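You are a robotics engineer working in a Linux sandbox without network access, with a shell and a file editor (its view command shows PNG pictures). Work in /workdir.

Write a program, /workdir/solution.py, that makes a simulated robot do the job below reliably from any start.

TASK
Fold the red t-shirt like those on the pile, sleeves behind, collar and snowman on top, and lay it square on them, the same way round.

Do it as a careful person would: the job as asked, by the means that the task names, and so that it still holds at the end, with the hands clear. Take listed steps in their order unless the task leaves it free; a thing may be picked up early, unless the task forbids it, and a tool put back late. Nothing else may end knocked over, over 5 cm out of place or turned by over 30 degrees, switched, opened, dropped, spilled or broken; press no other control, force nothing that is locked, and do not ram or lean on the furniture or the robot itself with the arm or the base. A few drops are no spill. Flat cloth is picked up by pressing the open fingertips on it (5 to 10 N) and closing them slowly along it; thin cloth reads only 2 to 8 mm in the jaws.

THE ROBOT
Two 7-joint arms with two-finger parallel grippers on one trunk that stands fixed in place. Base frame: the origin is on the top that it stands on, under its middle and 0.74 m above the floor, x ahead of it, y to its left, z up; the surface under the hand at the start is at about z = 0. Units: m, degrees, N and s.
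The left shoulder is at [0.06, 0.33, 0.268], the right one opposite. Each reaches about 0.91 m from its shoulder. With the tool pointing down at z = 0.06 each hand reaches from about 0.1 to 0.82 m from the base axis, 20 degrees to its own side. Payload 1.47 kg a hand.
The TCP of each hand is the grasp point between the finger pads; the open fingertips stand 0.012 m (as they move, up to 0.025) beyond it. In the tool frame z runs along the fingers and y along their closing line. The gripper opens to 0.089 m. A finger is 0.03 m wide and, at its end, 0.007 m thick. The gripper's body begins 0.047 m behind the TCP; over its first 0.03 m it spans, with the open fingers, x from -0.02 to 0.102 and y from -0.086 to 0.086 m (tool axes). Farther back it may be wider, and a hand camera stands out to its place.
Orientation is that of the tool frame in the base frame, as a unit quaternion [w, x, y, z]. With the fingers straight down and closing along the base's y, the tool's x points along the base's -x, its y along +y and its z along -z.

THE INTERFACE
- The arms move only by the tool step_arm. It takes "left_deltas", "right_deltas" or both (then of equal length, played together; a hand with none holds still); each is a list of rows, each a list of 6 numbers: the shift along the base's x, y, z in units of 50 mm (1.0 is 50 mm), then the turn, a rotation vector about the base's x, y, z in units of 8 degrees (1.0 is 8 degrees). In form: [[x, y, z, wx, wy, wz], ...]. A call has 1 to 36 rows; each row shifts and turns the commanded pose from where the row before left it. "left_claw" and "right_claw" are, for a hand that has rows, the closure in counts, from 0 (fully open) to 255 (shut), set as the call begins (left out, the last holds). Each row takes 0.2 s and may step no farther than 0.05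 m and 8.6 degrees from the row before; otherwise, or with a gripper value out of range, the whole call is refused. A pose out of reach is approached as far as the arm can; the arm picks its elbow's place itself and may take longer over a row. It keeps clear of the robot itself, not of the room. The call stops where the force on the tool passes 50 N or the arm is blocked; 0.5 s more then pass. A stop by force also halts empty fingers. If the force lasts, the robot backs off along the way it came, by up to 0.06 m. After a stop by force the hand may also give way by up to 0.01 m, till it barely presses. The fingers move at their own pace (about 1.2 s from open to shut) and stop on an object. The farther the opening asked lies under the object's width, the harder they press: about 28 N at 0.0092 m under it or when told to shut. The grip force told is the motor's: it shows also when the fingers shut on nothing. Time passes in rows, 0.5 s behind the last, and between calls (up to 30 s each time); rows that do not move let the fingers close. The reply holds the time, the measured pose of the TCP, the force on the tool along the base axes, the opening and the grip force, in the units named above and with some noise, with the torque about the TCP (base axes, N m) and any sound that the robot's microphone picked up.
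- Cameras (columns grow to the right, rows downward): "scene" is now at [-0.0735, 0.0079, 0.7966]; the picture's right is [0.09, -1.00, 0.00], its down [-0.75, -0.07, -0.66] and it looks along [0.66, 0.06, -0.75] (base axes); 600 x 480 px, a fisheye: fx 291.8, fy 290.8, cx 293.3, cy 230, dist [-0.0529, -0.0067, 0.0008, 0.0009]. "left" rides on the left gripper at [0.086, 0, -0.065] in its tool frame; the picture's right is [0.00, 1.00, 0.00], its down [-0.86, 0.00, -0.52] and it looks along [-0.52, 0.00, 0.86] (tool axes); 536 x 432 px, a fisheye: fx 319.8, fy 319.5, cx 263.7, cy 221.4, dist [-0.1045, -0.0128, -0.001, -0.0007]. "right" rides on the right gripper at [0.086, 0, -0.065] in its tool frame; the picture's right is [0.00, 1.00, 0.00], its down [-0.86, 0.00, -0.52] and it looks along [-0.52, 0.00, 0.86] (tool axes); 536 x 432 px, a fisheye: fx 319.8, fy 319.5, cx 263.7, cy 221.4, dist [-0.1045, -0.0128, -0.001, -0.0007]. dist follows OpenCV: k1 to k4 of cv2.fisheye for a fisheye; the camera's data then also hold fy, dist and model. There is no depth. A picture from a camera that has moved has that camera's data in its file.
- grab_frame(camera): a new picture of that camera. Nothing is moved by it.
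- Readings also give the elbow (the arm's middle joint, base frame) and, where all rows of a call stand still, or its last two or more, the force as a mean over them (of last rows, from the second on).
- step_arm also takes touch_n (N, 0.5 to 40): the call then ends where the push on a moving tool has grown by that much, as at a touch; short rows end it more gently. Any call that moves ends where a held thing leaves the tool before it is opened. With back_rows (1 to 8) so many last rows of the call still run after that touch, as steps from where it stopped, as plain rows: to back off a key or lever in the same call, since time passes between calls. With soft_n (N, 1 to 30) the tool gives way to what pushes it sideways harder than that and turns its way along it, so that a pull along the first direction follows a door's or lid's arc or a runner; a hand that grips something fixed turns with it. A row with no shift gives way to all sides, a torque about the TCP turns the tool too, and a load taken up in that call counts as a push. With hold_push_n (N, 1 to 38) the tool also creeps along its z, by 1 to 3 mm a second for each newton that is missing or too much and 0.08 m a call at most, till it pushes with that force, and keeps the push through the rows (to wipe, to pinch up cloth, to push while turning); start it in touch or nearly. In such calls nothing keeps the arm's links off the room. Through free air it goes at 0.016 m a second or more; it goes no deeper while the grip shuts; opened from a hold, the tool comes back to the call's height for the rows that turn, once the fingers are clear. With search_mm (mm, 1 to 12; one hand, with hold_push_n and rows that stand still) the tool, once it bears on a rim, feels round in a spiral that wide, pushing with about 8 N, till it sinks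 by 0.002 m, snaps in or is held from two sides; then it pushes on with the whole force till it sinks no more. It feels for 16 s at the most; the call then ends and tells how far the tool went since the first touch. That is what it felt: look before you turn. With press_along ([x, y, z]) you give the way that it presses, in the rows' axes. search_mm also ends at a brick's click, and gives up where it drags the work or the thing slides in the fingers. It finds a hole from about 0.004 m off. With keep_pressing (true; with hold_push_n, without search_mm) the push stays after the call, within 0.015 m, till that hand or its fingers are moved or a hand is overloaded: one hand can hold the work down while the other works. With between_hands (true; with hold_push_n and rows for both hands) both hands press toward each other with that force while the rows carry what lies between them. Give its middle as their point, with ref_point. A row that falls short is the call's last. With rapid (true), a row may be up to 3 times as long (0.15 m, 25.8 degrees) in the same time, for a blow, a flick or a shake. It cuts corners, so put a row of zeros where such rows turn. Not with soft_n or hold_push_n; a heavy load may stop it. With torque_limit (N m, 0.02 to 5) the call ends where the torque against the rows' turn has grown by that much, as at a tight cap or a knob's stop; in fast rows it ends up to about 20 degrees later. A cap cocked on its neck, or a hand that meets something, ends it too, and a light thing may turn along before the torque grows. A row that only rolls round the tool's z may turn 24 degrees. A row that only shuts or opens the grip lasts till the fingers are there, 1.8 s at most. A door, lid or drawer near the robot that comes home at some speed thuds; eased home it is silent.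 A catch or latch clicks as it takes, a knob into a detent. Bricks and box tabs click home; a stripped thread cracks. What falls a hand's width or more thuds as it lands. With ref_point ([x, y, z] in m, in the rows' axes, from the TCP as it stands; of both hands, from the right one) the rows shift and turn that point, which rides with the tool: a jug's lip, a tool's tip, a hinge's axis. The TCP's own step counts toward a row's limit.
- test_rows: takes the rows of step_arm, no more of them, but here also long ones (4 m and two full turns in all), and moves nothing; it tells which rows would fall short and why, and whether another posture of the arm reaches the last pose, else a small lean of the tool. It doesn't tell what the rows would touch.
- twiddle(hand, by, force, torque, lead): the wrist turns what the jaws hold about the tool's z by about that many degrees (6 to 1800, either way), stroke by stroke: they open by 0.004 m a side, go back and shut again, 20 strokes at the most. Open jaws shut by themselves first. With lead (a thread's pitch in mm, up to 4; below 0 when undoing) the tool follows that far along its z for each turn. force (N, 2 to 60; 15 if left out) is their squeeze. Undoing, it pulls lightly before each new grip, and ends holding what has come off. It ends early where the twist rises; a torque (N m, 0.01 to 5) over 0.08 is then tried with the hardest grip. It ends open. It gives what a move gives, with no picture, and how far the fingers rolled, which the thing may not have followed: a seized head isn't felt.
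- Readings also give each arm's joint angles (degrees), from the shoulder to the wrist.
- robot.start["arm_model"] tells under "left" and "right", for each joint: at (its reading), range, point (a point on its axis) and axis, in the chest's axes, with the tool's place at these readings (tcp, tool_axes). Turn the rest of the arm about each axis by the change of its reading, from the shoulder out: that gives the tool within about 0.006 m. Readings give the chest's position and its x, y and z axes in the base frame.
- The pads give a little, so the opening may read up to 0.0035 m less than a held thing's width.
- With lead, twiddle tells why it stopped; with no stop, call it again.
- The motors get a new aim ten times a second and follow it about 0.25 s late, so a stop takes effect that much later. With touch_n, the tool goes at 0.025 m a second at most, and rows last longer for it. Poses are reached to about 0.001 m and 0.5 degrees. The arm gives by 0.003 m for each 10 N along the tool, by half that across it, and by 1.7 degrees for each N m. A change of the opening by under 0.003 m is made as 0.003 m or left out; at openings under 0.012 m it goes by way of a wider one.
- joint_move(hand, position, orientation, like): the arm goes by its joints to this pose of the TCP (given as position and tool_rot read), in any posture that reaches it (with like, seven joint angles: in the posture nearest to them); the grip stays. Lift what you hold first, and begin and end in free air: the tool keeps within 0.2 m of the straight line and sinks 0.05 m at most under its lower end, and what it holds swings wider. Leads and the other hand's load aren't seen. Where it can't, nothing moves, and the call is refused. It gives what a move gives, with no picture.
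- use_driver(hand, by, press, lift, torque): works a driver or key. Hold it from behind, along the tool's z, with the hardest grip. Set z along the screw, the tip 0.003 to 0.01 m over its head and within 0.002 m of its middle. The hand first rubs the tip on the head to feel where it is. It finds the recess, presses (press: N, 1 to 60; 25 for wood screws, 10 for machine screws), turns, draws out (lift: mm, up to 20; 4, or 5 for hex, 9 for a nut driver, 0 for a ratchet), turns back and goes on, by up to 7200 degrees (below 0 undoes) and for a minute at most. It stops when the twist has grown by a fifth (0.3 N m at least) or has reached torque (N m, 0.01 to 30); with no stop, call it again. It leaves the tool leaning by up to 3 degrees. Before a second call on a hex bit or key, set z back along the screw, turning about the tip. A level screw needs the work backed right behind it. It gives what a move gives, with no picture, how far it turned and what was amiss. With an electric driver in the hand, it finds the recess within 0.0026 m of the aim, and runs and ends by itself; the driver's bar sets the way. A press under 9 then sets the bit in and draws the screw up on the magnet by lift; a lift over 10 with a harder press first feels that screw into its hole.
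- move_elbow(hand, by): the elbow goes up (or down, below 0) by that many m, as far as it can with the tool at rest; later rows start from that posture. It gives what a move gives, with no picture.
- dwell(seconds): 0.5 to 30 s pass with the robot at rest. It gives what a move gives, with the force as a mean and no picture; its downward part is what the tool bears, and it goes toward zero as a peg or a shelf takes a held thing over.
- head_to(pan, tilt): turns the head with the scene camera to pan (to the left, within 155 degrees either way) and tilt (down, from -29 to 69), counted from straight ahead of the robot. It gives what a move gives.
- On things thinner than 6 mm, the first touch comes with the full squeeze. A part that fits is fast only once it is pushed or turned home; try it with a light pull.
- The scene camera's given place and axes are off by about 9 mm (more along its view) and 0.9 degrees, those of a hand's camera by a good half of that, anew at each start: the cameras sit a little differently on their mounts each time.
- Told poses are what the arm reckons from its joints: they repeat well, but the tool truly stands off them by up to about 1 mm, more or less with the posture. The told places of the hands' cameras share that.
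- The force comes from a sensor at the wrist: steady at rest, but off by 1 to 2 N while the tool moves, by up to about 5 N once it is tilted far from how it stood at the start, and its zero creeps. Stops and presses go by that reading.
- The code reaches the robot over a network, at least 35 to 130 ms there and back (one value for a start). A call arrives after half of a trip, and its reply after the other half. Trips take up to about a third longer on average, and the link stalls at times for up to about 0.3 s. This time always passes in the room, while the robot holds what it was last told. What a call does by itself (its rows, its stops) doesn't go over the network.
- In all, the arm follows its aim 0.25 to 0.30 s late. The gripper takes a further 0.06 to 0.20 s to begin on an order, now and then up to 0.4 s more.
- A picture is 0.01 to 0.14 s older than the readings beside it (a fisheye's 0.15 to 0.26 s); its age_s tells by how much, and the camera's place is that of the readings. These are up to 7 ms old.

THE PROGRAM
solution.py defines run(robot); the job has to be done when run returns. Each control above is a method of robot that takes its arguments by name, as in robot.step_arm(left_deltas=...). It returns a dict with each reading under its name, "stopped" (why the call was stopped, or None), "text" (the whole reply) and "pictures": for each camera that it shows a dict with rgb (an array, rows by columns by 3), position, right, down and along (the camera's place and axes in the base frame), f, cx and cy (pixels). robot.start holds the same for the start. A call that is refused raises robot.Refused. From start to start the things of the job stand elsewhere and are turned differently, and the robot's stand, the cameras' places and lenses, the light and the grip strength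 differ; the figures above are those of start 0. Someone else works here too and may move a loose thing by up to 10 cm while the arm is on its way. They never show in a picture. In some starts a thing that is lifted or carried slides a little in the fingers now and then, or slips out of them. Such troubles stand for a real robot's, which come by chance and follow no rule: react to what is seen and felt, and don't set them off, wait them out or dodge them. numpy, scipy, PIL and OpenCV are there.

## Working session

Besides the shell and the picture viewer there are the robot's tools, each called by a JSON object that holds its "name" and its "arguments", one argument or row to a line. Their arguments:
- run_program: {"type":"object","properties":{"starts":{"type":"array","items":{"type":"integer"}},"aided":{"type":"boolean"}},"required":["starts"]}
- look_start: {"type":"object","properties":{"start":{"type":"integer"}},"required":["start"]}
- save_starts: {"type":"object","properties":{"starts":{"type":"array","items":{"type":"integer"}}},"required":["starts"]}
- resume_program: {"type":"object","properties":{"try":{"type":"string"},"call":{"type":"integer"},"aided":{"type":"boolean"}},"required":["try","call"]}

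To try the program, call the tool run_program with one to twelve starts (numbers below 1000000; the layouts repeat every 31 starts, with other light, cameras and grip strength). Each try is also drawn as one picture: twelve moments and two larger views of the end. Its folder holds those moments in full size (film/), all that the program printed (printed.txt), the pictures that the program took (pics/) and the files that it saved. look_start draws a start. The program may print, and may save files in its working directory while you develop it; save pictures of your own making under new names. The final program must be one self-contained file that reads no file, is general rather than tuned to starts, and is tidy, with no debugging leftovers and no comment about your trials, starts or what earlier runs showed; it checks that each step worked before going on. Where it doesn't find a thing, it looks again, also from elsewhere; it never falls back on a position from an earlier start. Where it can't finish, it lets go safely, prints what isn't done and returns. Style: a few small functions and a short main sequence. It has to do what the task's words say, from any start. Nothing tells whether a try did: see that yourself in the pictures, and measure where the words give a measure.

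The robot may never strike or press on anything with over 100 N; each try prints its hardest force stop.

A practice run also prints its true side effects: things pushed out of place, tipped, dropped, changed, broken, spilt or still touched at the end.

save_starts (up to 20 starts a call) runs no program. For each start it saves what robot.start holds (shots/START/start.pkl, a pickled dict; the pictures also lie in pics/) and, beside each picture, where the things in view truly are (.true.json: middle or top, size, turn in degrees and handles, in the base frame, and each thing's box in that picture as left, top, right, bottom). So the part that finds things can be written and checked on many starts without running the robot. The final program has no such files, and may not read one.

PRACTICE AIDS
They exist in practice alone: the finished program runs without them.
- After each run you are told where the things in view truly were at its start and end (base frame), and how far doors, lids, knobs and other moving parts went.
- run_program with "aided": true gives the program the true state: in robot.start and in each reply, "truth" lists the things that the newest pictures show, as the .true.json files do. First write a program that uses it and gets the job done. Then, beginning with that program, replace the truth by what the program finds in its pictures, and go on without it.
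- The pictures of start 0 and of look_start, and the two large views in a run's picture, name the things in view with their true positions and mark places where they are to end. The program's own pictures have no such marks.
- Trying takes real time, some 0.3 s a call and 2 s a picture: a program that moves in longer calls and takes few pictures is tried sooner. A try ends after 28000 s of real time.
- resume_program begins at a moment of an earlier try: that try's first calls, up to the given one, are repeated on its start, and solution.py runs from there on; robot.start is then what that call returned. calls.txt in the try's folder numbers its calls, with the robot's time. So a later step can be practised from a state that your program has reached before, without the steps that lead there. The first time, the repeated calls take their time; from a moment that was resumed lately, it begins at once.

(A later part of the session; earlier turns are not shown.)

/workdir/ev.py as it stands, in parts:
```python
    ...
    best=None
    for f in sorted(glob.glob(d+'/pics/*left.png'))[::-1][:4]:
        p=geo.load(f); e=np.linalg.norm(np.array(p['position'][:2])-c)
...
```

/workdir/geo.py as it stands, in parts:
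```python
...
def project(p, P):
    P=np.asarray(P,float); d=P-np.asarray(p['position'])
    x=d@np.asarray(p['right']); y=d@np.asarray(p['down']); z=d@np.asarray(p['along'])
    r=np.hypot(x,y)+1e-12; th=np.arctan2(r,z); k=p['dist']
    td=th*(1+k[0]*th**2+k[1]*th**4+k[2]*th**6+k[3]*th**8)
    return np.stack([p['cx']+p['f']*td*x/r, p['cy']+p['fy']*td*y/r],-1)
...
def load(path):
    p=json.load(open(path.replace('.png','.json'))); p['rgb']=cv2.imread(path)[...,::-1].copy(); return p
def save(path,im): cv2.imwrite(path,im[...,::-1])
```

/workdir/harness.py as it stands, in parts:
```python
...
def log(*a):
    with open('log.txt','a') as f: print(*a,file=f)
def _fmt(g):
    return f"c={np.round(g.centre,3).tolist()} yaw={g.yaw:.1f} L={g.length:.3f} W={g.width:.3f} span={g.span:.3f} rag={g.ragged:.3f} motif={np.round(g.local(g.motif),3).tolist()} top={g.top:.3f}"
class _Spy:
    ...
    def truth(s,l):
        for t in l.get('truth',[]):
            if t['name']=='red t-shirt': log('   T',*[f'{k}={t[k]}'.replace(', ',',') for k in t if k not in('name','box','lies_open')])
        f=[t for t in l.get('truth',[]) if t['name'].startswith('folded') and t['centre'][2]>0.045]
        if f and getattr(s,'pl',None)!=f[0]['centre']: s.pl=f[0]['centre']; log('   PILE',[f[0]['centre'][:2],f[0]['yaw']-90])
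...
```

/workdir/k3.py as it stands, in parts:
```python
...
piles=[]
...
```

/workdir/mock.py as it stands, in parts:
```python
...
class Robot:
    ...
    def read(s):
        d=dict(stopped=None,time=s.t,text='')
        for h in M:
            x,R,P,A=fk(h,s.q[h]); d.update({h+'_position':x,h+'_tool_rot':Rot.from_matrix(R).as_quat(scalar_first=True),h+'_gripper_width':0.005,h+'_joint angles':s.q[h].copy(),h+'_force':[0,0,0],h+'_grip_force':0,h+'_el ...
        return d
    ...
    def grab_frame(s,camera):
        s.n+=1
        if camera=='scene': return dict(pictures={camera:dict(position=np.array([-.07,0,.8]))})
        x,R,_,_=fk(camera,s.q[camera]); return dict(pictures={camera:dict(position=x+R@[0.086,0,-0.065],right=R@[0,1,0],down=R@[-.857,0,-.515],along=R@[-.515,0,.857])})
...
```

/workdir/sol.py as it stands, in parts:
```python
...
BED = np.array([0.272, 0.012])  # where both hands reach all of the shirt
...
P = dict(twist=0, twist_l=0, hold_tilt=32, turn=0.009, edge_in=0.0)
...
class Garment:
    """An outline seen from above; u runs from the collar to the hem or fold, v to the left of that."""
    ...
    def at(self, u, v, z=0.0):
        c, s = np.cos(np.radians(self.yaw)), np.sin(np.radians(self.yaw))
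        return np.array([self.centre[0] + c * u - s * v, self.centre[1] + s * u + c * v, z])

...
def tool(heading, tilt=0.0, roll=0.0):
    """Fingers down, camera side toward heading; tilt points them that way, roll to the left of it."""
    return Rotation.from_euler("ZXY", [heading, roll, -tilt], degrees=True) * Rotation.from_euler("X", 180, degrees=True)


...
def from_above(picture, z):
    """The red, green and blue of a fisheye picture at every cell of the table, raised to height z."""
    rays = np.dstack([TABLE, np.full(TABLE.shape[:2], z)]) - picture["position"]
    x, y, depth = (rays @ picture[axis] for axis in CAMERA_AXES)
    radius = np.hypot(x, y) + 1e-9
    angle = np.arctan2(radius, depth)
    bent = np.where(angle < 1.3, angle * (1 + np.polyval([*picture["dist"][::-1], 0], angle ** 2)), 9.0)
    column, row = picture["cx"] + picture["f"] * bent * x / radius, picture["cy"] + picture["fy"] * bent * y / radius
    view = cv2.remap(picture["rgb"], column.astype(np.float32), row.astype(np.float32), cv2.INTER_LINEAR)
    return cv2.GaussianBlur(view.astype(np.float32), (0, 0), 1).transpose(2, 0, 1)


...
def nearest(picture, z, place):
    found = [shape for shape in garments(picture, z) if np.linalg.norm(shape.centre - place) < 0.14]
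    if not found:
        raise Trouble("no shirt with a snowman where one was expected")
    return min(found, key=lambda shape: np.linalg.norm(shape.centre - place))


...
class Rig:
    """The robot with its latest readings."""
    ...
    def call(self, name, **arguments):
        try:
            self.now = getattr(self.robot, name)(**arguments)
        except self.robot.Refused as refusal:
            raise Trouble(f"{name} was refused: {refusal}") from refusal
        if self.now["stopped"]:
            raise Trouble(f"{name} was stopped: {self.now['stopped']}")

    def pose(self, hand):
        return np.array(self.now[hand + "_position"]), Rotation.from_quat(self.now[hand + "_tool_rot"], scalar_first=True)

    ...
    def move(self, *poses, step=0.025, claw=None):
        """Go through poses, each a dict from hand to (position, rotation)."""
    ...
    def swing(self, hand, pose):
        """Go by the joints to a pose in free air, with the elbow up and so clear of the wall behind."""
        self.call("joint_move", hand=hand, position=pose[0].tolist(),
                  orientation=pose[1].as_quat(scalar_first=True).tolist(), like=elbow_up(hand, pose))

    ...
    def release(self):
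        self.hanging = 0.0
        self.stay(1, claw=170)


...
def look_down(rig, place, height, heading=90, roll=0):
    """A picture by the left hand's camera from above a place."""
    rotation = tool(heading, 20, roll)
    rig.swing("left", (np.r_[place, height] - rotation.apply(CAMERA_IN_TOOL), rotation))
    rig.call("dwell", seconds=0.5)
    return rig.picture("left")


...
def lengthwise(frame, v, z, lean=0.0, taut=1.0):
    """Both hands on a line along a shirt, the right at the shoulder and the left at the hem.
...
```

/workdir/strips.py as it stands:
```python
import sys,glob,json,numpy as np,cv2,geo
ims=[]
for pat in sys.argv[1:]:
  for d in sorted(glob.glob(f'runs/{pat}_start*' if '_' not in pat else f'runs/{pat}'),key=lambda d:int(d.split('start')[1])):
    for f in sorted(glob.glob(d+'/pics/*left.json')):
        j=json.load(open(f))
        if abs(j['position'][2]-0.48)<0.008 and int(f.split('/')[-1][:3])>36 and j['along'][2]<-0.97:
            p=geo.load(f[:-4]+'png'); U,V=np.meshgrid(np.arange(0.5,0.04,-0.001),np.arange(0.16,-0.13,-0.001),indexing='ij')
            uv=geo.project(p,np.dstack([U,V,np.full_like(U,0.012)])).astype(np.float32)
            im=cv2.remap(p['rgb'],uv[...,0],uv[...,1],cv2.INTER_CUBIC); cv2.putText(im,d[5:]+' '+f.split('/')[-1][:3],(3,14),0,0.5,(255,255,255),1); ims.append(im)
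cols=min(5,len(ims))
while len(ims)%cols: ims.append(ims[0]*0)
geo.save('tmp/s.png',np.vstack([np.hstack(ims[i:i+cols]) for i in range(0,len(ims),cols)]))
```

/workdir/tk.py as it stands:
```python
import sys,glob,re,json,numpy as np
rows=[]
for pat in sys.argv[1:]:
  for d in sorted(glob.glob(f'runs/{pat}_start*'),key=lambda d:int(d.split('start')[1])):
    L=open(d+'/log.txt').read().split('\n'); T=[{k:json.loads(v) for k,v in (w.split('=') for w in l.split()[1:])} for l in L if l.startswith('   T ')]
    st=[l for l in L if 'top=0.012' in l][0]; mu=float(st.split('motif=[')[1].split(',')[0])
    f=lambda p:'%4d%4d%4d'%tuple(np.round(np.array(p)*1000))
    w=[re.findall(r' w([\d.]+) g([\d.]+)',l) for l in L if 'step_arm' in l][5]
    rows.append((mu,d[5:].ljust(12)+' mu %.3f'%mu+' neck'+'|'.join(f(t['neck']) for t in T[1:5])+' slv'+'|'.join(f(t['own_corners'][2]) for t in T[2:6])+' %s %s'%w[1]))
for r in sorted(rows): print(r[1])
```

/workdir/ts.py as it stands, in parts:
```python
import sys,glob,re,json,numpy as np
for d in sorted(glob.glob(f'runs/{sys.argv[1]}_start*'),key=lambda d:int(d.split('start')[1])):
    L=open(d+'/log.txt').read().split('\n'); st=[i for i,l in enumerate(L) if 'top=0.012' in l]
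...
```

View /workdir/tmp/e.png

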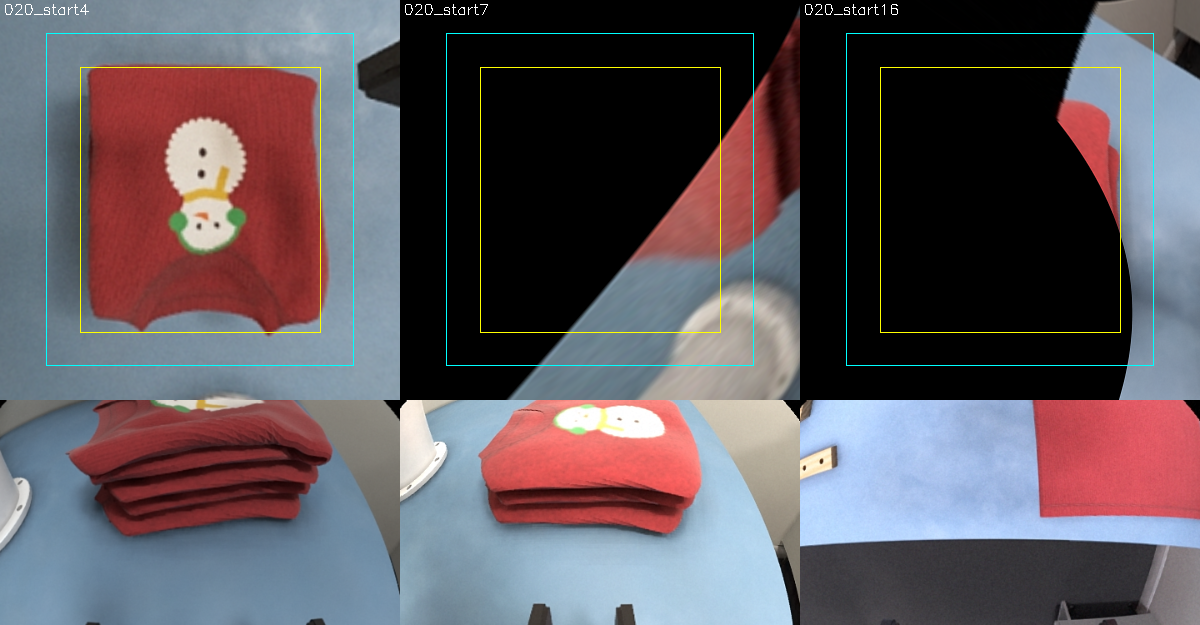

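```bash
cd /workdir && cat > uv.py <<'E'
"""top views of the end of tries: python3 uv.py NNN [starts]"""
import sys,glob,json,numpy as np,cv2,geo
from k3 import piles
ims=[]; R_=0.001
ds=sorted(glob.glob(f'runs/{sys.argv[1]}_start*'),key=lambda d:(d[:8],int(d.split('start')[1])))
if len(sys.argv)>2: ds=[d for d in ds if d.split('start')[1] in sys.argv[2:]]
if len(ds)<=8: R_=0.00075
for d in ds:
    n=int(d.split('start')[1]); c,al=piles[n%31]
    c=np.array(c); R=np.array([[np.cos(np.radians(al)),-np.sin(np.radians(al))],[np.sin(np.radians(al)),np.cos(np.radians(al))]])
    best=None
    for f in sorted(glob.glob(d+'/pics/*left.png'))[::-1][:4]:
        p=geo.load(f); e=np.linalg.norm(np.array(p['position'][:2])-c)
        if best is None or e<best[0]-0.02: best=(e,p)
    p=best[1]; s=np.arange(0.15,-0.15,-R_); U,V=np.meshgrid(s,s,indexing='ij')
    XY=np.stack([U,V],-1)@R.T+c; uv=geo.project(p,np.dstack([XY,np.full_like(U,0.078)])).astype(np.float32)
    im=cv2.remap(p['rgb'],uv[...,0],uv[...,1],cv2.INTER_CUBIC)
    px=lambda u,v:(int((0.15-v)/R_),int((0.15-u)/R_))
    cv2.rectangle(im,px(.0995,.09),px(-.0995,-.09),(255,255,0),1); cv2.rectangle(im,px(.1245,.115),px(-.1245,-.115),(0,255,255),1)
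    cv2.putText(im,d[5:],(3,14),0,0.5,(255,255,255),1); ims.append(im)
cols=min(4,len(ims))
while len(ims)%cols: ims.append(ims[0]*0)
geo.save('tmp/e.png',np.vstack([np.hstack(ims[i:i+cols]) for i in range(0,len(ims),cols)]))
E
python3 uv.py 022; python3 - <<'E'
import cv2,numpy as np
a=[cv2.imread(f'/workdir/runs/022_start32/pics/{n}_scene.png')[120:330,60:330] for n in('052','067','073')]
cv2.imwrite('/workdir/tmp/m.png',cv2.resize(np.hstack(a),None,fx=1.6,fy=1.6,interpolation=cv2.INTER_CUBIC))
E
```

```text
(no output)
```

View /workdir/tmp/e.png

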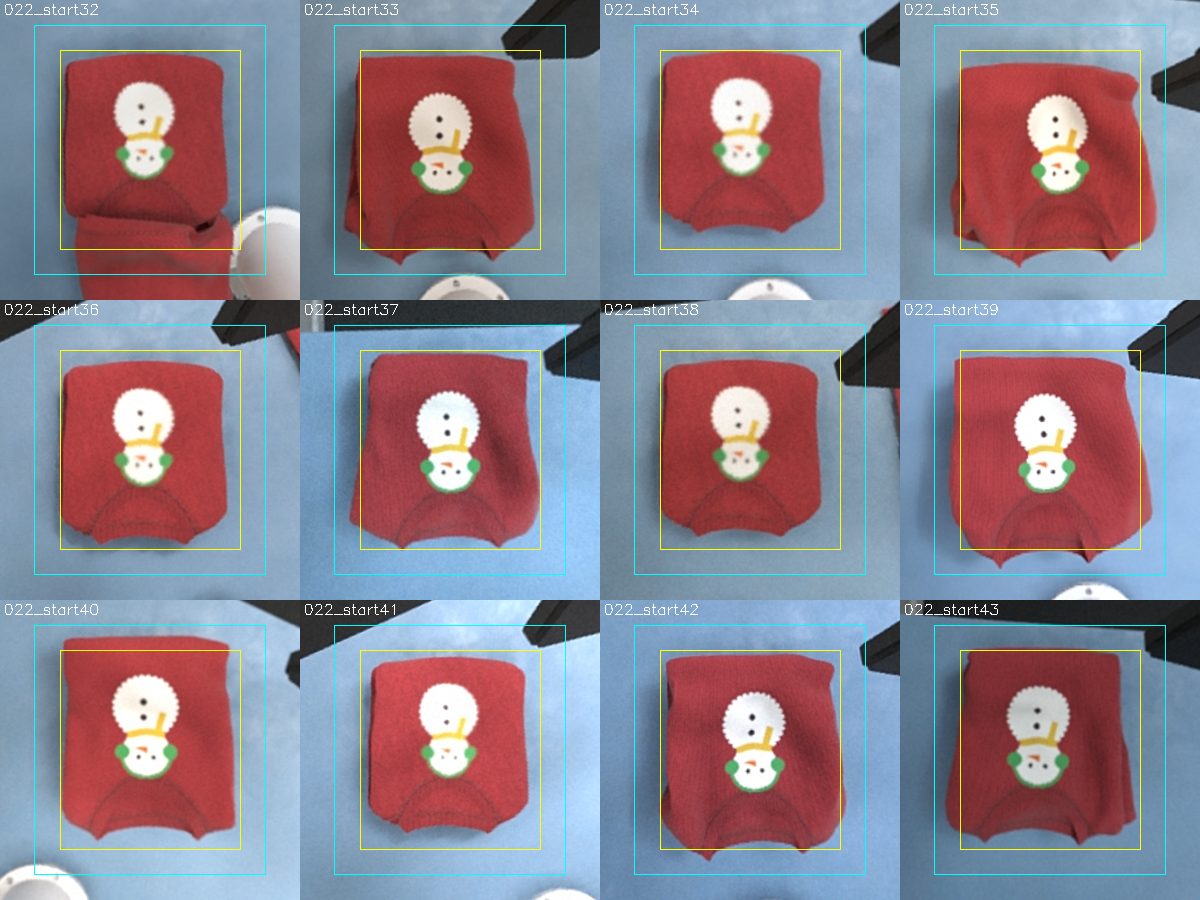

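View /workdir/tmp/m.png

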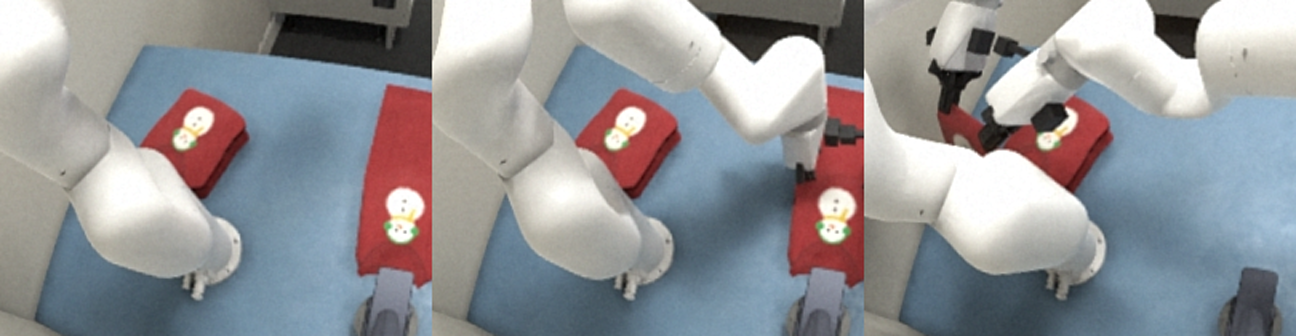

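```bash
cd /workdir && sed -i 's/\[::-1\]\[:4\]/[::-1][:2]/' uv.py && python3 uv.py 022 34 36 38 41 && cp tmp/e.png tmp/e1.png && python3 strips.py 022 && python3 - <<'E'
import cv2,numpy as np
s=cv2.imread('/workdir/tmp/s.png'); e=cv2.imread('/workdir/tmp/e1.png'); print(s.shape,e.shape)
T=[s[i*460:(i+1)*460,j*290:(j+1)*290][20:450,40:250] for i in range(s.shape[0]//460) for j in range(5)][:12]
s=np.vstack([np.hstack(T[:6]),np.hstack(T[6:])]); e=cv2.resize(e,(s.shape[1],s.shape[1]//4))
cv2.imwrite('/workdir/tmp/m.png',np.vstack([s,e]))
E
for n in 33 35 37 39; do grep step_arm runs/022_start$n/log.txt | sed -n 4,8p | sed 's/ q\[[^]]*\]//g' | cut -c1-170; echo; done
```

```text
(1380, 1455, 3) (400, 1600, 3)
30 step_arm t=48.6  | l [0.443,-0.097,0.027] Fx-0.8 Fz7.3 w0.004 g25.5 | r [0.117,-0.122,0.03] Fx0.4 Fz8.3 w0.0035 g26.3
31 step_arm t=50.2  | l [0.442,-0.062,0.115] Fx-1.5 Fz-0.2 w0.004 g25.6 | r [0.112,-0.095,0.118] Fx1.8 Fz-0.2 w0.0035 g25.8
32 step_arm t=53.0  | l [0.449,-0.018,0.349] Fx-1.5 Fz0.0 w0.004 g25.4 | r [0.118,-0.018,0.348] Fx1.6 Fz-0.5 w0.0035 g26.0
33 step_arm t=57.0  | l [0.45,0.131,0.17] Fx-1.7 Fz0.1 w0.004 g25.9 | r [0.117,0.132,0.171] Fx1.9 Fz-0.4 w0.0035 g26.1
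34 step_arm t=61.4  | l [0.45,-0.059,0.045] Fx-1.6 Fz0.0 w0.0035 g26.1 | r [0.119,-0.059,0.046] Fx2.0 Fz-0.2 w0.0035 g25.0

30 step_arm t=55.8  | l [0.439,-0.096,0.027] Fx0.1 Fz6.3 w0.0039 g27.9 | r [0.115,-0.121,0.031] Fx-0.3 Fz6.4 w0.006 g2.5
31 step_arm t=57.6  | l [0.437,-0.063,0.116] Fx-1.4 Fz0.2 w0.0039 g27.3 | r [0.11,-0.094,0.117] Fx1.0 Fz-0.2 w0.0036 g27.8
32 step_arm t=60.4  | l [0.448,-0.019,0.347] Fx-1.0 Fz-0.4 w0.0039 g28.3 | r [0.119,-0.019,0.348] Fx1.0 Fz-0.6 w0.0036 g27.3
33 step_arm t=64.6  | l [0.448,0.131,0.171] Fx-1.5 Fz0.2 w0.0039 g27.9 | r [0.118,0.132,0.17] Fx0.9 Fz-0.2 w0.0036 g27.9
34 step_arm t=68.9  | l [0.448,-0.059,0.045] Fx-1.3 Fz0.2 w0.0036 g27.4 | r [0.12,-0.058,0.046] Fx0.8 Fz-0.2 w0.0036 g28.2

30 step_arm t=54.5  | l [0.442,-0.1,0.028] Fx-0.2 Fz7.0 w0.0036 g28.3 | r [0.118,-0.122,0.03] Fx-1.4 Fz8.1 w0.0043 g9.0
31 step_arm t=56.2  | l [0.44,-0.065,0.115] Fx-1.0 Fz0.2 w0.0036 g27.9 | r [0.113,-0.096,0.118] Fx0.6 Fz-0.4 w0.0043 g8.4
32 step_arm t=59.0  | l [0.448,-0.018,0.347] Fx-1.4 Fz0.0 w0.0036 g28.1 | r [0.12,-0.019,0.347] Fx1.0 Fz-0.1 w0.0043 g8.6
33 step_arm t=63.0  | l [0.448,0.131,0.168] Fx-1.8 Fz0.2 w0.0036 g28.0 | r [0.119,0.131,0.169] Fx1.5 Fz-0.1 w0.0043 g8.5
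34 step_arm t=68.0  | l [0.448,-0.058,0.046] Fx-1.4 Fz0.3 w0.0036 g27.9 | r [0.119,-0.058,0.044] Fx1.1 Fz0.1 w0.0041 g8.4

30 step_arm t=52.5  | l [0.443,-0.096,0.027] Fx-0.5 Fz7.5 w0.004 g27.6 | r [0.117,-0.123,0.03] Fx0.6 Fz6.7 w0.0036 g27.4
31 step_arm t=54.2  | l [0.44,-0.063,0.115] Fx-1.0 Fz-0.5 w0.004 g27.7 | r [0.112,-0.096,0.118] Fx1.3 Fz-0.3 w0.0036 g28.0
32 step_arm t=57.1  | l [0.448,-0.02,0.346] Fx-0.9 Fz-0.5 w0.004 g28.0 | r [0.119,-0.019,0.347] Fx1.3 Fz-0.5 w0.0036 g28.4
33 step_arm t=61.1  | l [0.449,0.131,0.169] Fx-0.9 Fz0.0 w0.004 g28.0 | r [0.119,0.132,0.168] Fx1.4 Fz-0.3 w0.0036 g27.8
34 step_arm t=65.4  | l [0.449,-0.059,0.045] Fx-1.0 Fz0.2 w0.0036 g27.5 | r [0.119,-0.059,0.045] Fx1.7 Fz-0.3 w0.0036 g28.0
```

View /workdir/tmp/m.png

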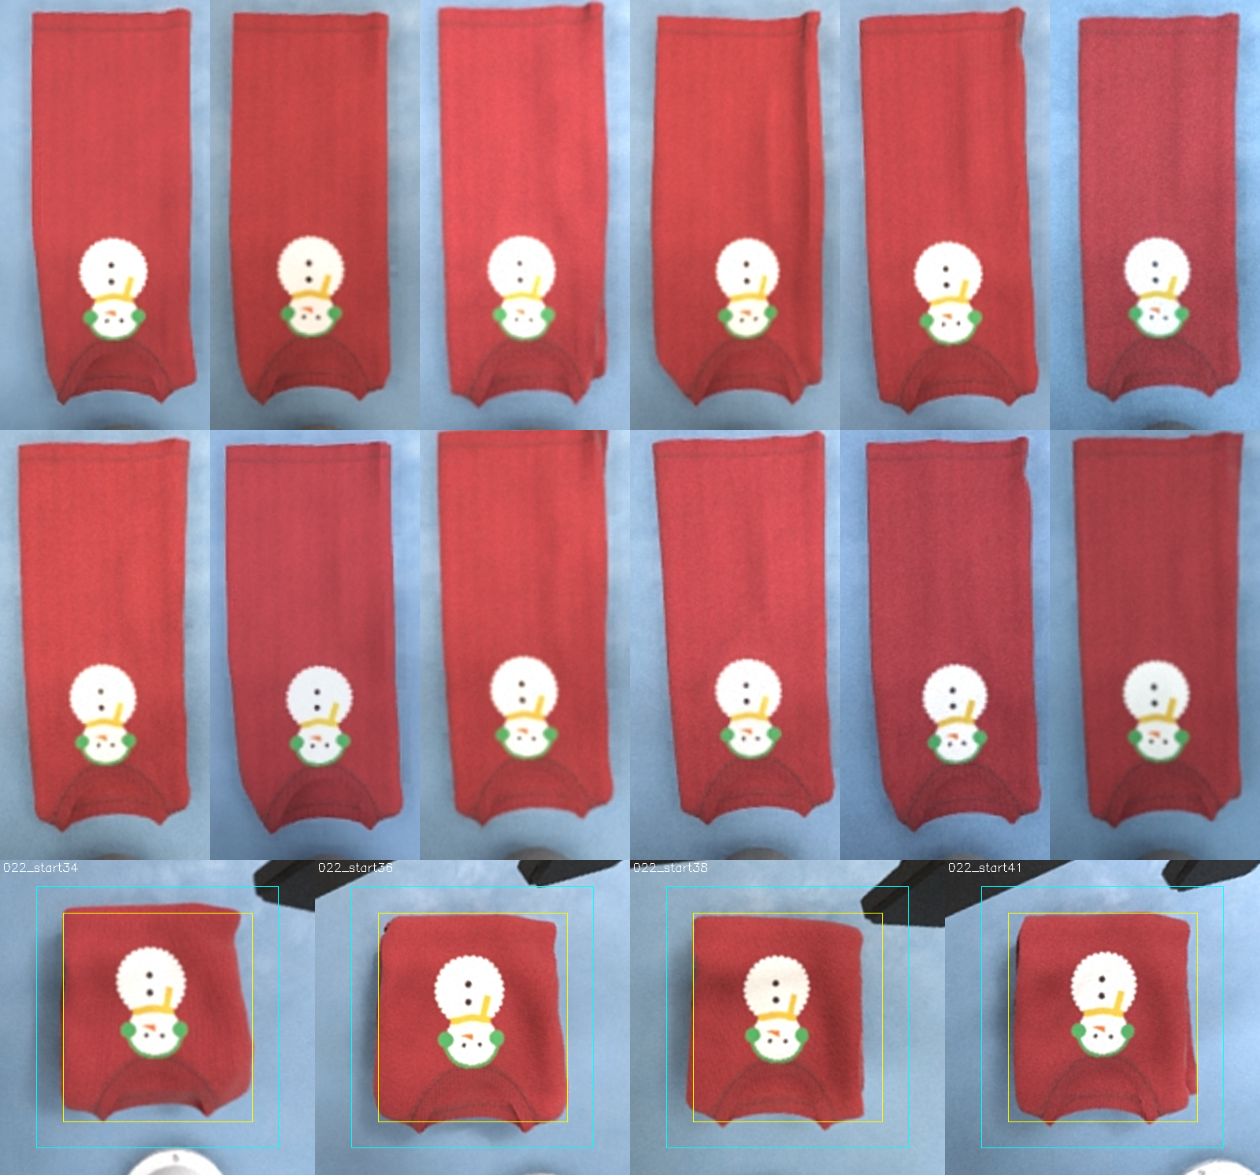

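```bash
cd /workdir && python3 tk.py 018 019 020 2>&1 | cut -c1-170; grep '^   T' runs/020_start4/log.txt | head -3
```

```text
019_start0   mu -0.080 neck  78 -66  37|  88 -18 258|  89 126  82|  89  10   2 slv 168  -1  29| 188  -1   1| 189 -33   1| 190 -33   1 0.0041 10.7
018_start16  mu -0.079 neck  77 -66  39|  86  -6 262|  86 144  91|  87   8   2 slv 164  15  34| 182  22   1| 184 -13   1| 187 -14   1 0.0037 27.5
018_start2   mu -0.079 neck  77 -65  42|  88 -12 262|  88 135  92|  87   7   2 slv 165  -3  31| 178   1   2| 177 -33   1| 178 -32   1 0.0044 5.9
018_start24  mu -0.079 neck  75 -61  43|  86 -12 263|  85 141  92|  86   8   2 slv 161   8  34| 182  21   1| 182   6   1| 184   5   1 0.0036 27.7
019_start23  mu -0.079 neck  77 -64  39|  88 -20 259|  89 132  81|  90  10   2 slv 168  -5  30| 190   6   1| 192 -29   1| 194 -29   1 0.0043 5.7
020_start4   mu -0.079 neck  78 -65  46|  89 -25 263|  89 124  88|  87   5   9 slv 165 -23  31| 177 -14   3| 177 -47   1| 179 -47   1 0.0046 6.0
018_start23  mu -0.078 neck  75 -66  40|  85  -8 263|  86 138  91|  86   7   2 slv 162   7  34| 182  16   1| 183 -19   1| 186 -21   1 0.0036 25.0
018_start29  mu -0.078 neck  77 -69  35|  88 -12 256|  88 137  87|  88   9   2 slv 169   6  28| 187  15   1| 188 -17   1| 188 -17   1 0.0048 17.8
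018_start9   mu -0.078 neck  78 -64  41|  90 -13 261|  90 134  90|  91   8   2 slv 168  -2  30| 183   2   2| 183 -39   1| 181 -39   1 0.0043 5.4
019_start16  mu -0.078 neck  81 -64  38|  93  -3 260|  94 153  82|  92   9   2 slv 176   3  34| 191   9   1| 195 -27   1| 198 -27   1 0.0055 3.1
019_start24  mu -0.078 neck  78 -69  40|  88 -17 262|  88 136  85|  89   3   2 slv 171   5  36| 198  17   1| 198  -7   1| 199  -7   1 0.0041 27.4
019_start25  mu -0.078 neck  78 -63  43|  89 -18 259|  89 132  86|  89   8   2 slv 167 -10  29| 180  -7   1| 181 -49   1| 188 -51   1 0.0035 23.6
019_start26  mu -0.078 neck  76 -62  45|  90 -19 262|  90 129  86|  88   8   4 slv 166 -16  30| 178 -12   3| 177 -53   1| 179 -53   1 0.0035 24.7
019_start29  mu -0.078 neck  77 -65  38|  86 -15 258|  87 132  84|  87   9   2 slv 167   5  30| 187   9   1| 191 -21   1| 189 -21   1 0.0045 17.1
020_start16  mu -0.078 neck  76 -64  39|  86 -14 259|  86 140  82|  85   4   2 slv 165  -2  30| 181   2   1| 183 -35   1| 182 -35   1 0.0039 28.3
018_start0   mu -0.077 neck  75 -66  36|  83  -8 257|  84 150  88|  86   8   2 slv 167  28  34| 179  39   1| 180   9   1| 184   7   1 0.0043 9.2
018_start25  mu -0.075 neck  74 -63  44|  84  -3 262|  84 148  93|  84   5   3 slv 162  13  32| 178  21   1| 179 -23   1| 177 -22   1 0.0043 23.5
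019_start20  mu -0.074 neck  78 -63  38|  91  -1 258|  91 154  82|  89   9   2 slv 177  15  32| 188  21   1| 191 -13   1| 192 -13   1 0.0043 21.8
020_start7   mu -0.069 neck  78 -64  38|  87   2 162|  77 -57   2|  78 -57   2 slv 173 100   1| 157 172   6| 157 173   6| 157 173   6 0.0043 5.1
   T centre=[0.257,-0.039,0.003] corners=[[0.472,-0.145,0.008],[0.45,0.118,0.002],[0.139,0.172,0.002],[0.168,-0.25,0.002]] top_z=0.022 own_corners=[[0.472,-0.145,0.008],[0.45,0.118,0.002],[0.139,0.172,0.002],[0.168,-0.25,0.002]] neck=[0.079,-0.064,0.002]
   T centre=[0.254,-0.027,0.035] corners=[[0.444,0.108,0.003],[0.14,0.161,0.003],[0.069,-0.091,0.091],[0.467,-0.071,0.091]] top_z=0.11 own_corners=[[0.467,-0.062,0.058],[0.444,0.108,0.003],[0.131,0.152,0.002],[0.17,-0.157,0.001]] neck=[0.078,-0.065,0.046]
   T centre=[0.268,-0.019,0.229] corners=[[0.475,-0.026,0.291],[0.473,-0.01,0.303],[0.073,-0.024,0.212],[0.073,-0.024,0.212]] top_z=0.341 own_corners=[[0.475,-0.026,0.291],[0.47,-0.016,0.108],[0.165,-0.023,0.031],[0.169,-0.037,0.198]] neck=[0.089,-0.025,0.263]
```

```bash
cd /workdir && for d in 019_start20 018_start25 019_start26; do python3 - $d <<'E'
import sys,glob,json
d=sys.argv[1]
print(d,[(f.split('/')[-1][:3],[round(x,2) for x in json.load(open(f))['position']]) for f in sorted(glob.glob(f'runs/{d}/pics/*left.json'))][6:26])
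E
done
```

```text
019_start20 [('026', [0.26, -0.02, 0.48]), ('034', [0.53, -0.09, 0.09]), ('036', [0.51, -0.06, 0.19]), ('039', [0.52, -0.02, 0.43]), ('041', [0.52, 0.13, 0.25]), ('044', [0.52, -0.1, 0.11]), ('046', [0.52, -0.1, 0.11]), ('048', [0.52, -0.06, 0.24]), ('054', [0.34, 0.26, 0.44]), ('058', [0.33, 0.39, 0.44]), ('061', [0.27, 0.02, 0.42]), ('069', [0.28, 0.17, 0.09]), ('072', [0.27, 0.17, 0.33]), ('074', [0.18, 0.48, 0.31]), ('077', [0.18, 0.48, 0.27]), ('079', [0.25, 0.51, 0.25]), ('082', [0.33, 0.54, 0.15]), ('084', [0.33, 0.54, 0.15]), ('086', [0.32, 0.54, 0.26]), ('089', [0.32, 0.54, 0.26])]
018_start25 [('026', [0.26, -0.04, 0.48]), ('035', [0.53, -0.09, 0.09]), ('037', [0.51, -0.06, 0.19]), ('039', [0.52, -0.01, 0.43]), ('042', [0.52, 0.14, 0.26]), ('044', [0.52, -0.1, 0.11]), ('047', [0.52, -0.1, 0.11]), ('049', [0.52, -0.06, 0.24]), ('055', [0.33, 0.29, 0.44]), ('059', [0.32, 0.42, 0.44]), ('062', [0.27, 0.02, 0.42]), ('070', [0.27, 0.16, 0.09]), ('073', [0.27, 0.17, 0.32]), ('075', [0.22, 0.53, 0.3]), ('078', [0.22, 0.53, 0.26]), ('080', [0.3, 0.53, 0.25]), ('083', [0.38, 0.54, 0.15]), ('085', [0.38, 0.54, 0.15]), ('087', [0.37, 0.54, 0.26]), ('090', [0.37, 0.54, 0.26])]
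019_start26 [('026', [0.35, 0.27, 0.44]), ('030', [0.34, 0.4, 0.44]), ('034', [0.27, -0.04, 0.48]), ('044', [0.53, -0.09, 0.09]), ('048', [0.51, -0.06, 0.19]), ('052', [0.52, -0.02, 0.43]), ('056', [0.52, 0.13, 0.25]), ('060', [0.52, -0.1, 0.11]), ('064', [0.52, -0.1, 0.11]), ('068', [0.52, -0.06, 0.24]), ('074', [0.35, 0.28, 0.44]), ('077', [0.34, 0.41, 0.44]), ('081', [0.27, 0.02, 0.42]), ('091', [0.28, 0.17, 0.09]), ('095', [0.28, 0.17, 0.32]), ('099', [0.32, 0.52, 0.3]), ('103', [0.32, 0.52, 0.26]), ('107', [0.39, 0.49, 0.25]), ('111', [0.47, 0.45, 0.15]), ('115', [0.47, 0.45, 0.15])]
```

```bash
cd /workdir && python3 - <<'E'
import cv2,numpy as np
rows=[]
for d,ns in (('019_start20',['036','039','041','044']),('018_start25',['037','039','042','044']),('019_start26',['048','052','056','060'])):
    rows.append(np.hstack([cv2.resize(cv2.imread(f'runs/{d}/pics/{n}_left.png')[60:432,110:420],None,fx=1.0,fy=1.0) for n in ns]))
cv2.imwrite('tmp/m.png',np.vstack(rows))
E
```

```text
(no output)
```

View /workdir/tmp/m.png

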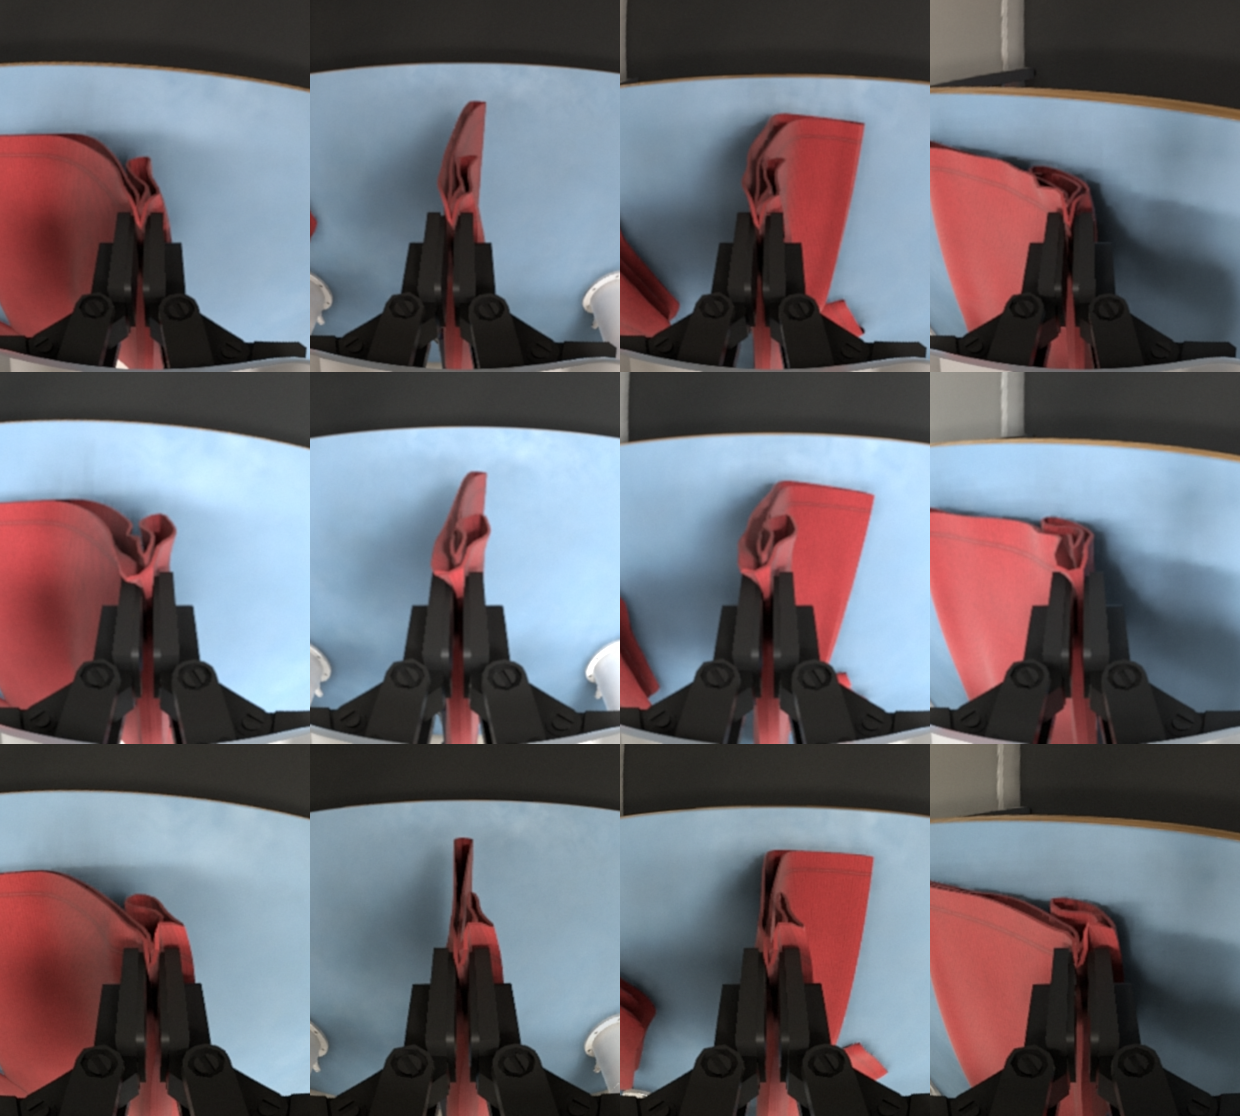

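```bash
cd /workdir && sed -n 27,32p runs/022_start33/calls.txt; cat > exp.py <<'E'

def _frames(rig):
    r,l=rig.pose('right')[0],rig.pose('left')[0]
    yaw=np.degrees(np.arctan2(l[1]-r[1],l[0]-r[0])); L=np.linalg.norm((l-r)[:2])+0.07
    g=Garment(np.zeros(2),yaw,L,0.3,0.472)
    g.centre=r[:2]-g.at(0.045-L/2,-0.082)[:2]
    return g,replace(g,centre=BED.copy(),yaw=0.0)
def run(robot):
    spy=_Spy(robot); rig=Rig(spy); rig.now=robot.start
    shirt,bed=_frames(rig); rig.hanging=0.236+0.082
    rig.call('dwell',seconds=0.5)
    experiment(rig,spy,shirt,bed)
def finish(rig,spy):
    rig.swing("right", (np.array([0.36, -0.3, 0.27]), tool(0)))
    p=look_down(rig,BED,0.48); spy.truth(spy.grab_frame(camera='right')); s=nearest(p,0.012,BED); print(_fmt(s)); log('   nearest',_fmt(s))
E
cat > e_a.py <<'E'
def experiment(rig,spy,shirt,bed):
    P['twist']=8; spy.snap=['right','scene']; crease=-0.082; width=0.162
    rig.move(lengthwise(shirt, crease, 0.05, taut=0), lengthwise(shirt, crease + 0.03, 0.12))
    end = 0.01 - width / 2; body = width - 0.011; turn = end + body + 0.04
    rig.move(lengthwise(bed, -0.02, 0.25)); rig.move(lengthwise(bed, turn - 0.15, rig.hanging + 0.03))
    rig.move(lengthwise(bed, turn - 0.14, rig.hanging),lengthwise(bed, turn-0.07, (rig.hanging+body + 0.02)/2), step=0.015)
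    rig.move(lengthwise(bed, turn, body + 0.02), step=0.015)
    rig.move(lengthwise(bed, turn - 0.55 * body, 0.02 + 0.72 * body, 1), step=0.015)
    rig.move(lengthwise(bed, turn - 0.88 * body, 0.07, 1),lengthwise(bed, end, 0.045, 1), step=0.015)
    spy.snap=False
    rig.release()
    rig.move(lengthwise(bed, end - 0.015, 0.085, 1), lengthwise(bed, end, 0.16))
    finish(rig,spy)
E
cat > bx.sh <<'E'
cat sol.py harness.py exp.py $1 > solution.py; python3 -m py_compile solution.py
E
sh bx.sh e_a.py
```

```text
27 44.0 s step_arm
28 44.0 s grab_frame
29 46.2 s step_arm
30 48.6 s step_arm
31 50.2 s step_arm
32 53.0 s step_arm
```

{"name": "resume_program", "arguments": {
  "try": "022_start33",
  "call": 30,
  "aided": true
}}

```text
start 33: the program ran to its end; ended at 74 s after 29 calls; force stops 0; side effects: none; picture: runs/023_start33/film.png
truly, at the start (base frame, m): red t-shirt middle [0.255, -0.03, 0.002], its own corners (two of the hem, then the upper outer ends) [[0.473, -0.163, 0.002], [0.446, 0.137, 0.003], [0.134, 0.19, 0.003], [0.174, -0.269, 0.003]], the middle of its top edge [0.076, -0.046, 0.002], 100% lying open; folded red t-shirt middle [0.281, 0.327, 0.051], turned 79.0 degrees; folded red t-shirt middle [0.284, 0.334, 0.03], turned 80.0 degrees; yarn peg middle [0.253, -0.52, 0.065], turned 90.0 degrees; folded red t-shirt middle [0.278, 0.329, 0.01], turned 78.0 degrees; yarn peg middle [0.253, -0.575, 0.065], turned 90.0 degrees; yarn peg middle [0.197, -0.52, 0.065], turned 90.0 degrees; swift arm middle [0.37, -0.63, 0.008], turned 90.0 degrees; yarn peg middle [0.197, -0.575, 0.065], turned 90.0 degrees
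truly, at the end (base frame, m): red t-shirt middle [0.266, 0.012, 0.007], its own corners (two of the hem, then the upper outer ends) [[0.464, -0.013, 0.002], [0.466, 0.045, 0.002], [0.183, -0.031, 0.001], [0.162, 0.063, 0.014]], the middle of its top edge [0.088, 0.009, 0.002], 52% lying open; yarn peg middle [0.253, -0.52, 0.065], turned 90.0 degrees; yarn peg middle [0.197, -0.52, 0.065], turned 90.0 degrees; yarn peg middle [0.253, -0.575, 0.065], turned 90.0 degrees; yarn peg middle [0.197, -0.575, 0.065], turned 90.0 degrees; peg block middle [0.225, -0.59, 0.015], turned 90.0 degrees; swift arm middle [0.37, -0.63, 0.008], turned 90.0 degrees
c=[0.272, 0.028] yaw=0.8 L=0.391 W=0.166 span=0.169 rag=0.002 motif=[-0.076, -0.005] top=0.012
```

```bash
cd /workdir; ls runs/023_start33/pics | grep png | tr '\n' ' '; grep '   T' runs/023_start33/log.txt | sed 's/centre.*own_corners/own/'; cat > sv.py <<'E'
import sys,glob,cv2,numpy as np
d='runs/'+sys.argv[1]
R=sorted(glob.glob(d+'/pics/*right.png'))[-8:-1]; S=sorted(glob.glob(d+'/pics/*scene.png'))[-7:]
a=np.hstack([cv2.resize(cv2.imread(f)[132:432,130:400],(216,240)) for f in R[1:]]); b=np.hstack([cv2.resize(cv2.imread(f)[150:310,225:369],(216,240),interpolation=cv2.INTER_CUBIC) for f in S[1:]])
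cv2.imwrite('tmp/m.png',np.vstack([a,b]))
E
python3 sv.py 023_start33
```

```text
042_right.png 043_scene.png 045_right.png 046_scene.png 048_right.png 049_scene.png 051_right.png 052_scene.png 054_right.png 055_scene.png 057_right.png 058_scene.png 060_right.png 061_scene.png 068_left.png 069_right.png    T own=[[0.465,-0.061,0.047],[0.453,0.1,0.002],[0.141,0.156,0.004],[0.162,-0.152,0.001]] neck=[0.08,-0.063,0.041]
   T own=[[0.473,-0.016,0.181],[0.473,-0.006,0.018],[0.176,0.098,0.002],[0.164,-0.031,0.099]] neck=[0.089,-0.004,0.161]
   T own=[[0.472,-0.028,0.28],[0.473,-0.027,0.117],[0.174,0.0,0.032],[0.164,-0.046,0.198]] neck=[0.089,-0.021,0.259]
   T own=[[0.473,0.053,0.176],[0.472,0.062,0.013],[0.186,0.002,0.002],[0.165,0.034,0.094]] neck=[0.089,0.058,0.156]
   T own=[[0.472,0.122,0.102],[0.469,0.064,0.002],[0.186,0.002,0.002],[0.163,0.108,0.021]] neck=[0.088,0.123,0.083]
   T own=[[0.472,0.063,0.061],[0.469,0.064,0.002],[0.186,0.002,0.002],[0.167,0.105,0.009]] neck=[0.087,0.076,0.047]
   T own=[[0.47,-0.011,0.002],[0.469,0.048,0.002],[0.183,-0.031,0.001],[0.163,0.063,0.014]] neck=[0.087,0.007,0.01]
   T own=[[0.464,-0.013,0.002],[0.466,0.045,0.002],[0.183,-0.031,0.001],[0.162,0.063,0.014]] neck=[0.088,0.009,0.002]
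```

View /workdir/tmp/m.png

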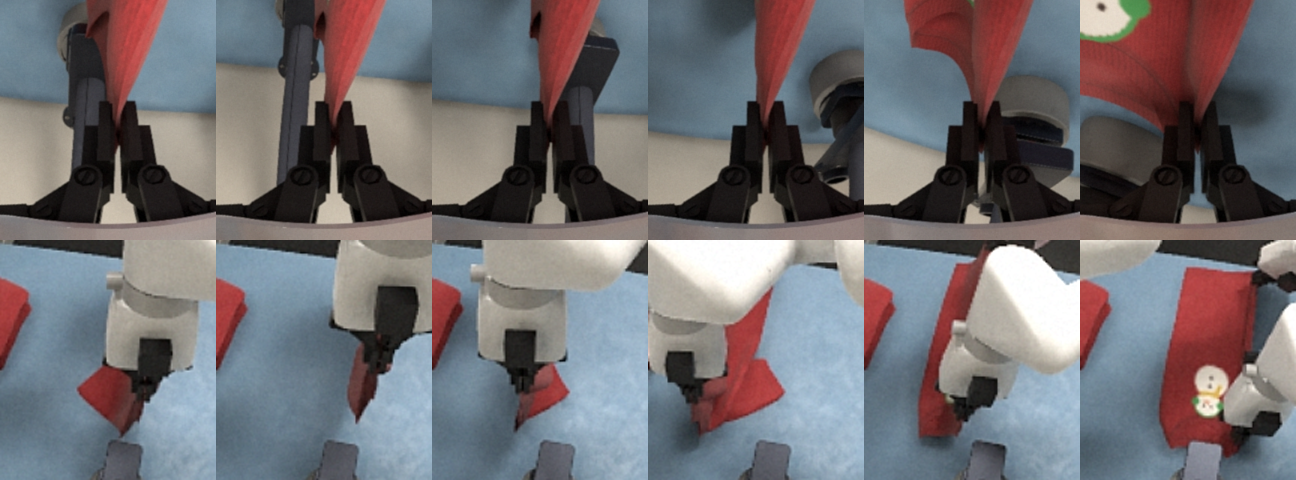

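```bash
cd /workdir && cat > e_b.py <<'E'
def experiment(rig,spy,shirt,bed):
    P['twist']=Q.get('twist',8); width=0.162
    end = 0.01 - width / 2; body = width - 0.011; turn0 = end + body + 0.04
    tr,tl=end+body+Q['over_r'],end+body+Q['over_l']
    def L(f,z,lean=0):
        zz=z if isinstance(z,tuple) else (z,z)
        return {'right':lengthwise(bed,f(tr),zz[0],lean)['right'],'left':lengthwise(bed,f(tl),zz[1],lean)['left']}
    H=Q.get('H',body+0.02)
    rig.move(L(lambda t:t-0.14, rig.hanging),L(lambda t:t,H), step=0.015)
    T=lambda:spy.truth(spy.grab_frame(camera='scene'))
    T()
    rig.move(L(lambda t:t-0.55*body, 0.02 + Q['h1']*body, 1), step=0.015); T()
    rig.move(L(lambda t:t-0.88*body, Q['h2'], 1), step=0.015); T()
    rig.move(L(lambda t:end, 0.045, 1), step=0.015); T()
    rig.release()
    rig.move(lengthwise(bed, end - 0.015, 0.085, 1), lengthwise(bed, end, 0.16))
    finish(rig,spy)
E
cat > bx.sh <<'E'
cat sol.py harness.py exp.py $1 > solution.py; echo "Q=dict($2)" >> solution.py; python3 -m py_compile solution.py
E
cat > xs.py <<'E'
"""strips and traces of resumed tries: python3 xs.py 024 025 ..."""
import sys,glob,json,numpy as np,cv2,geo
ims=[]
for pat in sys.argv[1:]:
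  for d in sorted(glob.glob(f'runs/{pat}_start*')):
    L=open(d+'/log.txt').read().split('\n'); T=[{k:json.loads(v) for k,v in (w.split('=') for w in l.split()[1:])} for l in L if l.startswith('   T ')]
    y=lambda k:' '.join('%d'%round(t['own_corners'][k][1]*1000) for t in T)
    print(d[5:],open(d+'/solution.py').read().split('Q=dict')[-1].strip()); print('   slvL',y(2),'| hemL',y(1),'| slvR',y(3),'| hemR',y(0),'| top',T[-1]['top_z'])
    p=geo.load(sorted(glob.glob(d+'/pics/*left.png'))[-1]); U,V=np.meshgrid(np.arange(0.49,0.05,-0.001),np.arange(0.125,-0.085,-0.001),indexing='ij')
    uv=geo.project(p,np.dstack([U,V,np.full_like(U,0.012)])).astype(np.float32)
    im=cv2.remap(p['rgb'],uv[...,0],uv[...,1],cv2.INTER_CUBIC); cv2.putText(im,d[5:],(3,14),0,0.5,(255,255,255),1); ims.append(im)
cols=min(6,len(ims))
while len(ims)%cols: ims.append(ims[0]*0)
geo.save('tmp/s.png',np.vstack([np.hstack(ims[i:i+cols]) for i in range(0,len(ims),cols)]))
E
sh bx.sh e_b.py "over_r=0.015,over_l=0.025,h1=0.6,h2=0.06"
```

```text
(no output)
```

{"name": "resume_program", "arguments": {
  "try": "022_start33",
  "call": 32,
  "aided": true
}}

```text
start 33: the program ran to its end; ended at 73 s after 16 calls; force stops 0; side effects: none; picture: runs/024_start33/film.png
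truly, at the start (base frame, m): red t-shirt middle [0.255, -0.03, 0.002], its own corners (two of the hem, then the upper outer ends) [[0.473, -0.163, 0.002], [0.446, 0.137, 0.003], [0.134, 0.19, 0.003], [0.174, -0.269, 0.003]], the middle of its top edge [0.076, -0.046, 0.002], 100% lying open; folded red t-shirt middle [0.281, 0.327, 0.051], turned 79.0 degrees; folded red t-shirt middle [0.284, 0.334, 0.03], turned 80.0 degrees; yarn peg middle [0.253, -0.52, 0.065], turned 90.0 degrees; folded red t-shirt middle [0.278, 0.329, 0.01], turned 78.0 degrees; yarn peg middle [0.253, -0.575, 0.065], turned 90.0 degrees; yarn peg middle [0.197, -0.52, 0.065], turned 90.0 degrees; swift arm middle [0.37, -0.63, 0.008], turned 90.0 degrees; yarn peg middle [0.197, -0.575, 0.065], turned 90.0 degrees
truly, at the end (base frame, m): red t-shirt middle [0.263, 0.004, 0.008], its own corners (two of the hem, then the upper outer ends) [[0.46, -0.014, 0.002], [0.465, 0.022, 0.002], [0.187, -0.03, 0.001], [0.163, 0.045, 0.006]], the middle of its top edge [0.087, 0.006, 0.002], 49% lying open; yarn peg middle [0.253, -0.52, 0.065], turned 90.0 degrees; yarn peg middle [0.197, -0.52, 0.065], turned 90.0 degrees; yarn peg middle [0.253, -0.575, 0.065], turned 90.0 degrees; yarn peg middle [0.197, -0.575, 0.065], turned 90.0 degrees; peg block middle [0.225, -0.59, 0.015], turned 90.0 degrees; swift arm middle [0.37, -0.63, 0.008], turned 90.0 degrees
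c=[0.271, 0.018] yaw=1.1 L=0.385 W=0.152 span=0.156 rag=0.003 motif=[-0.079, 0.003] top=0.012
```

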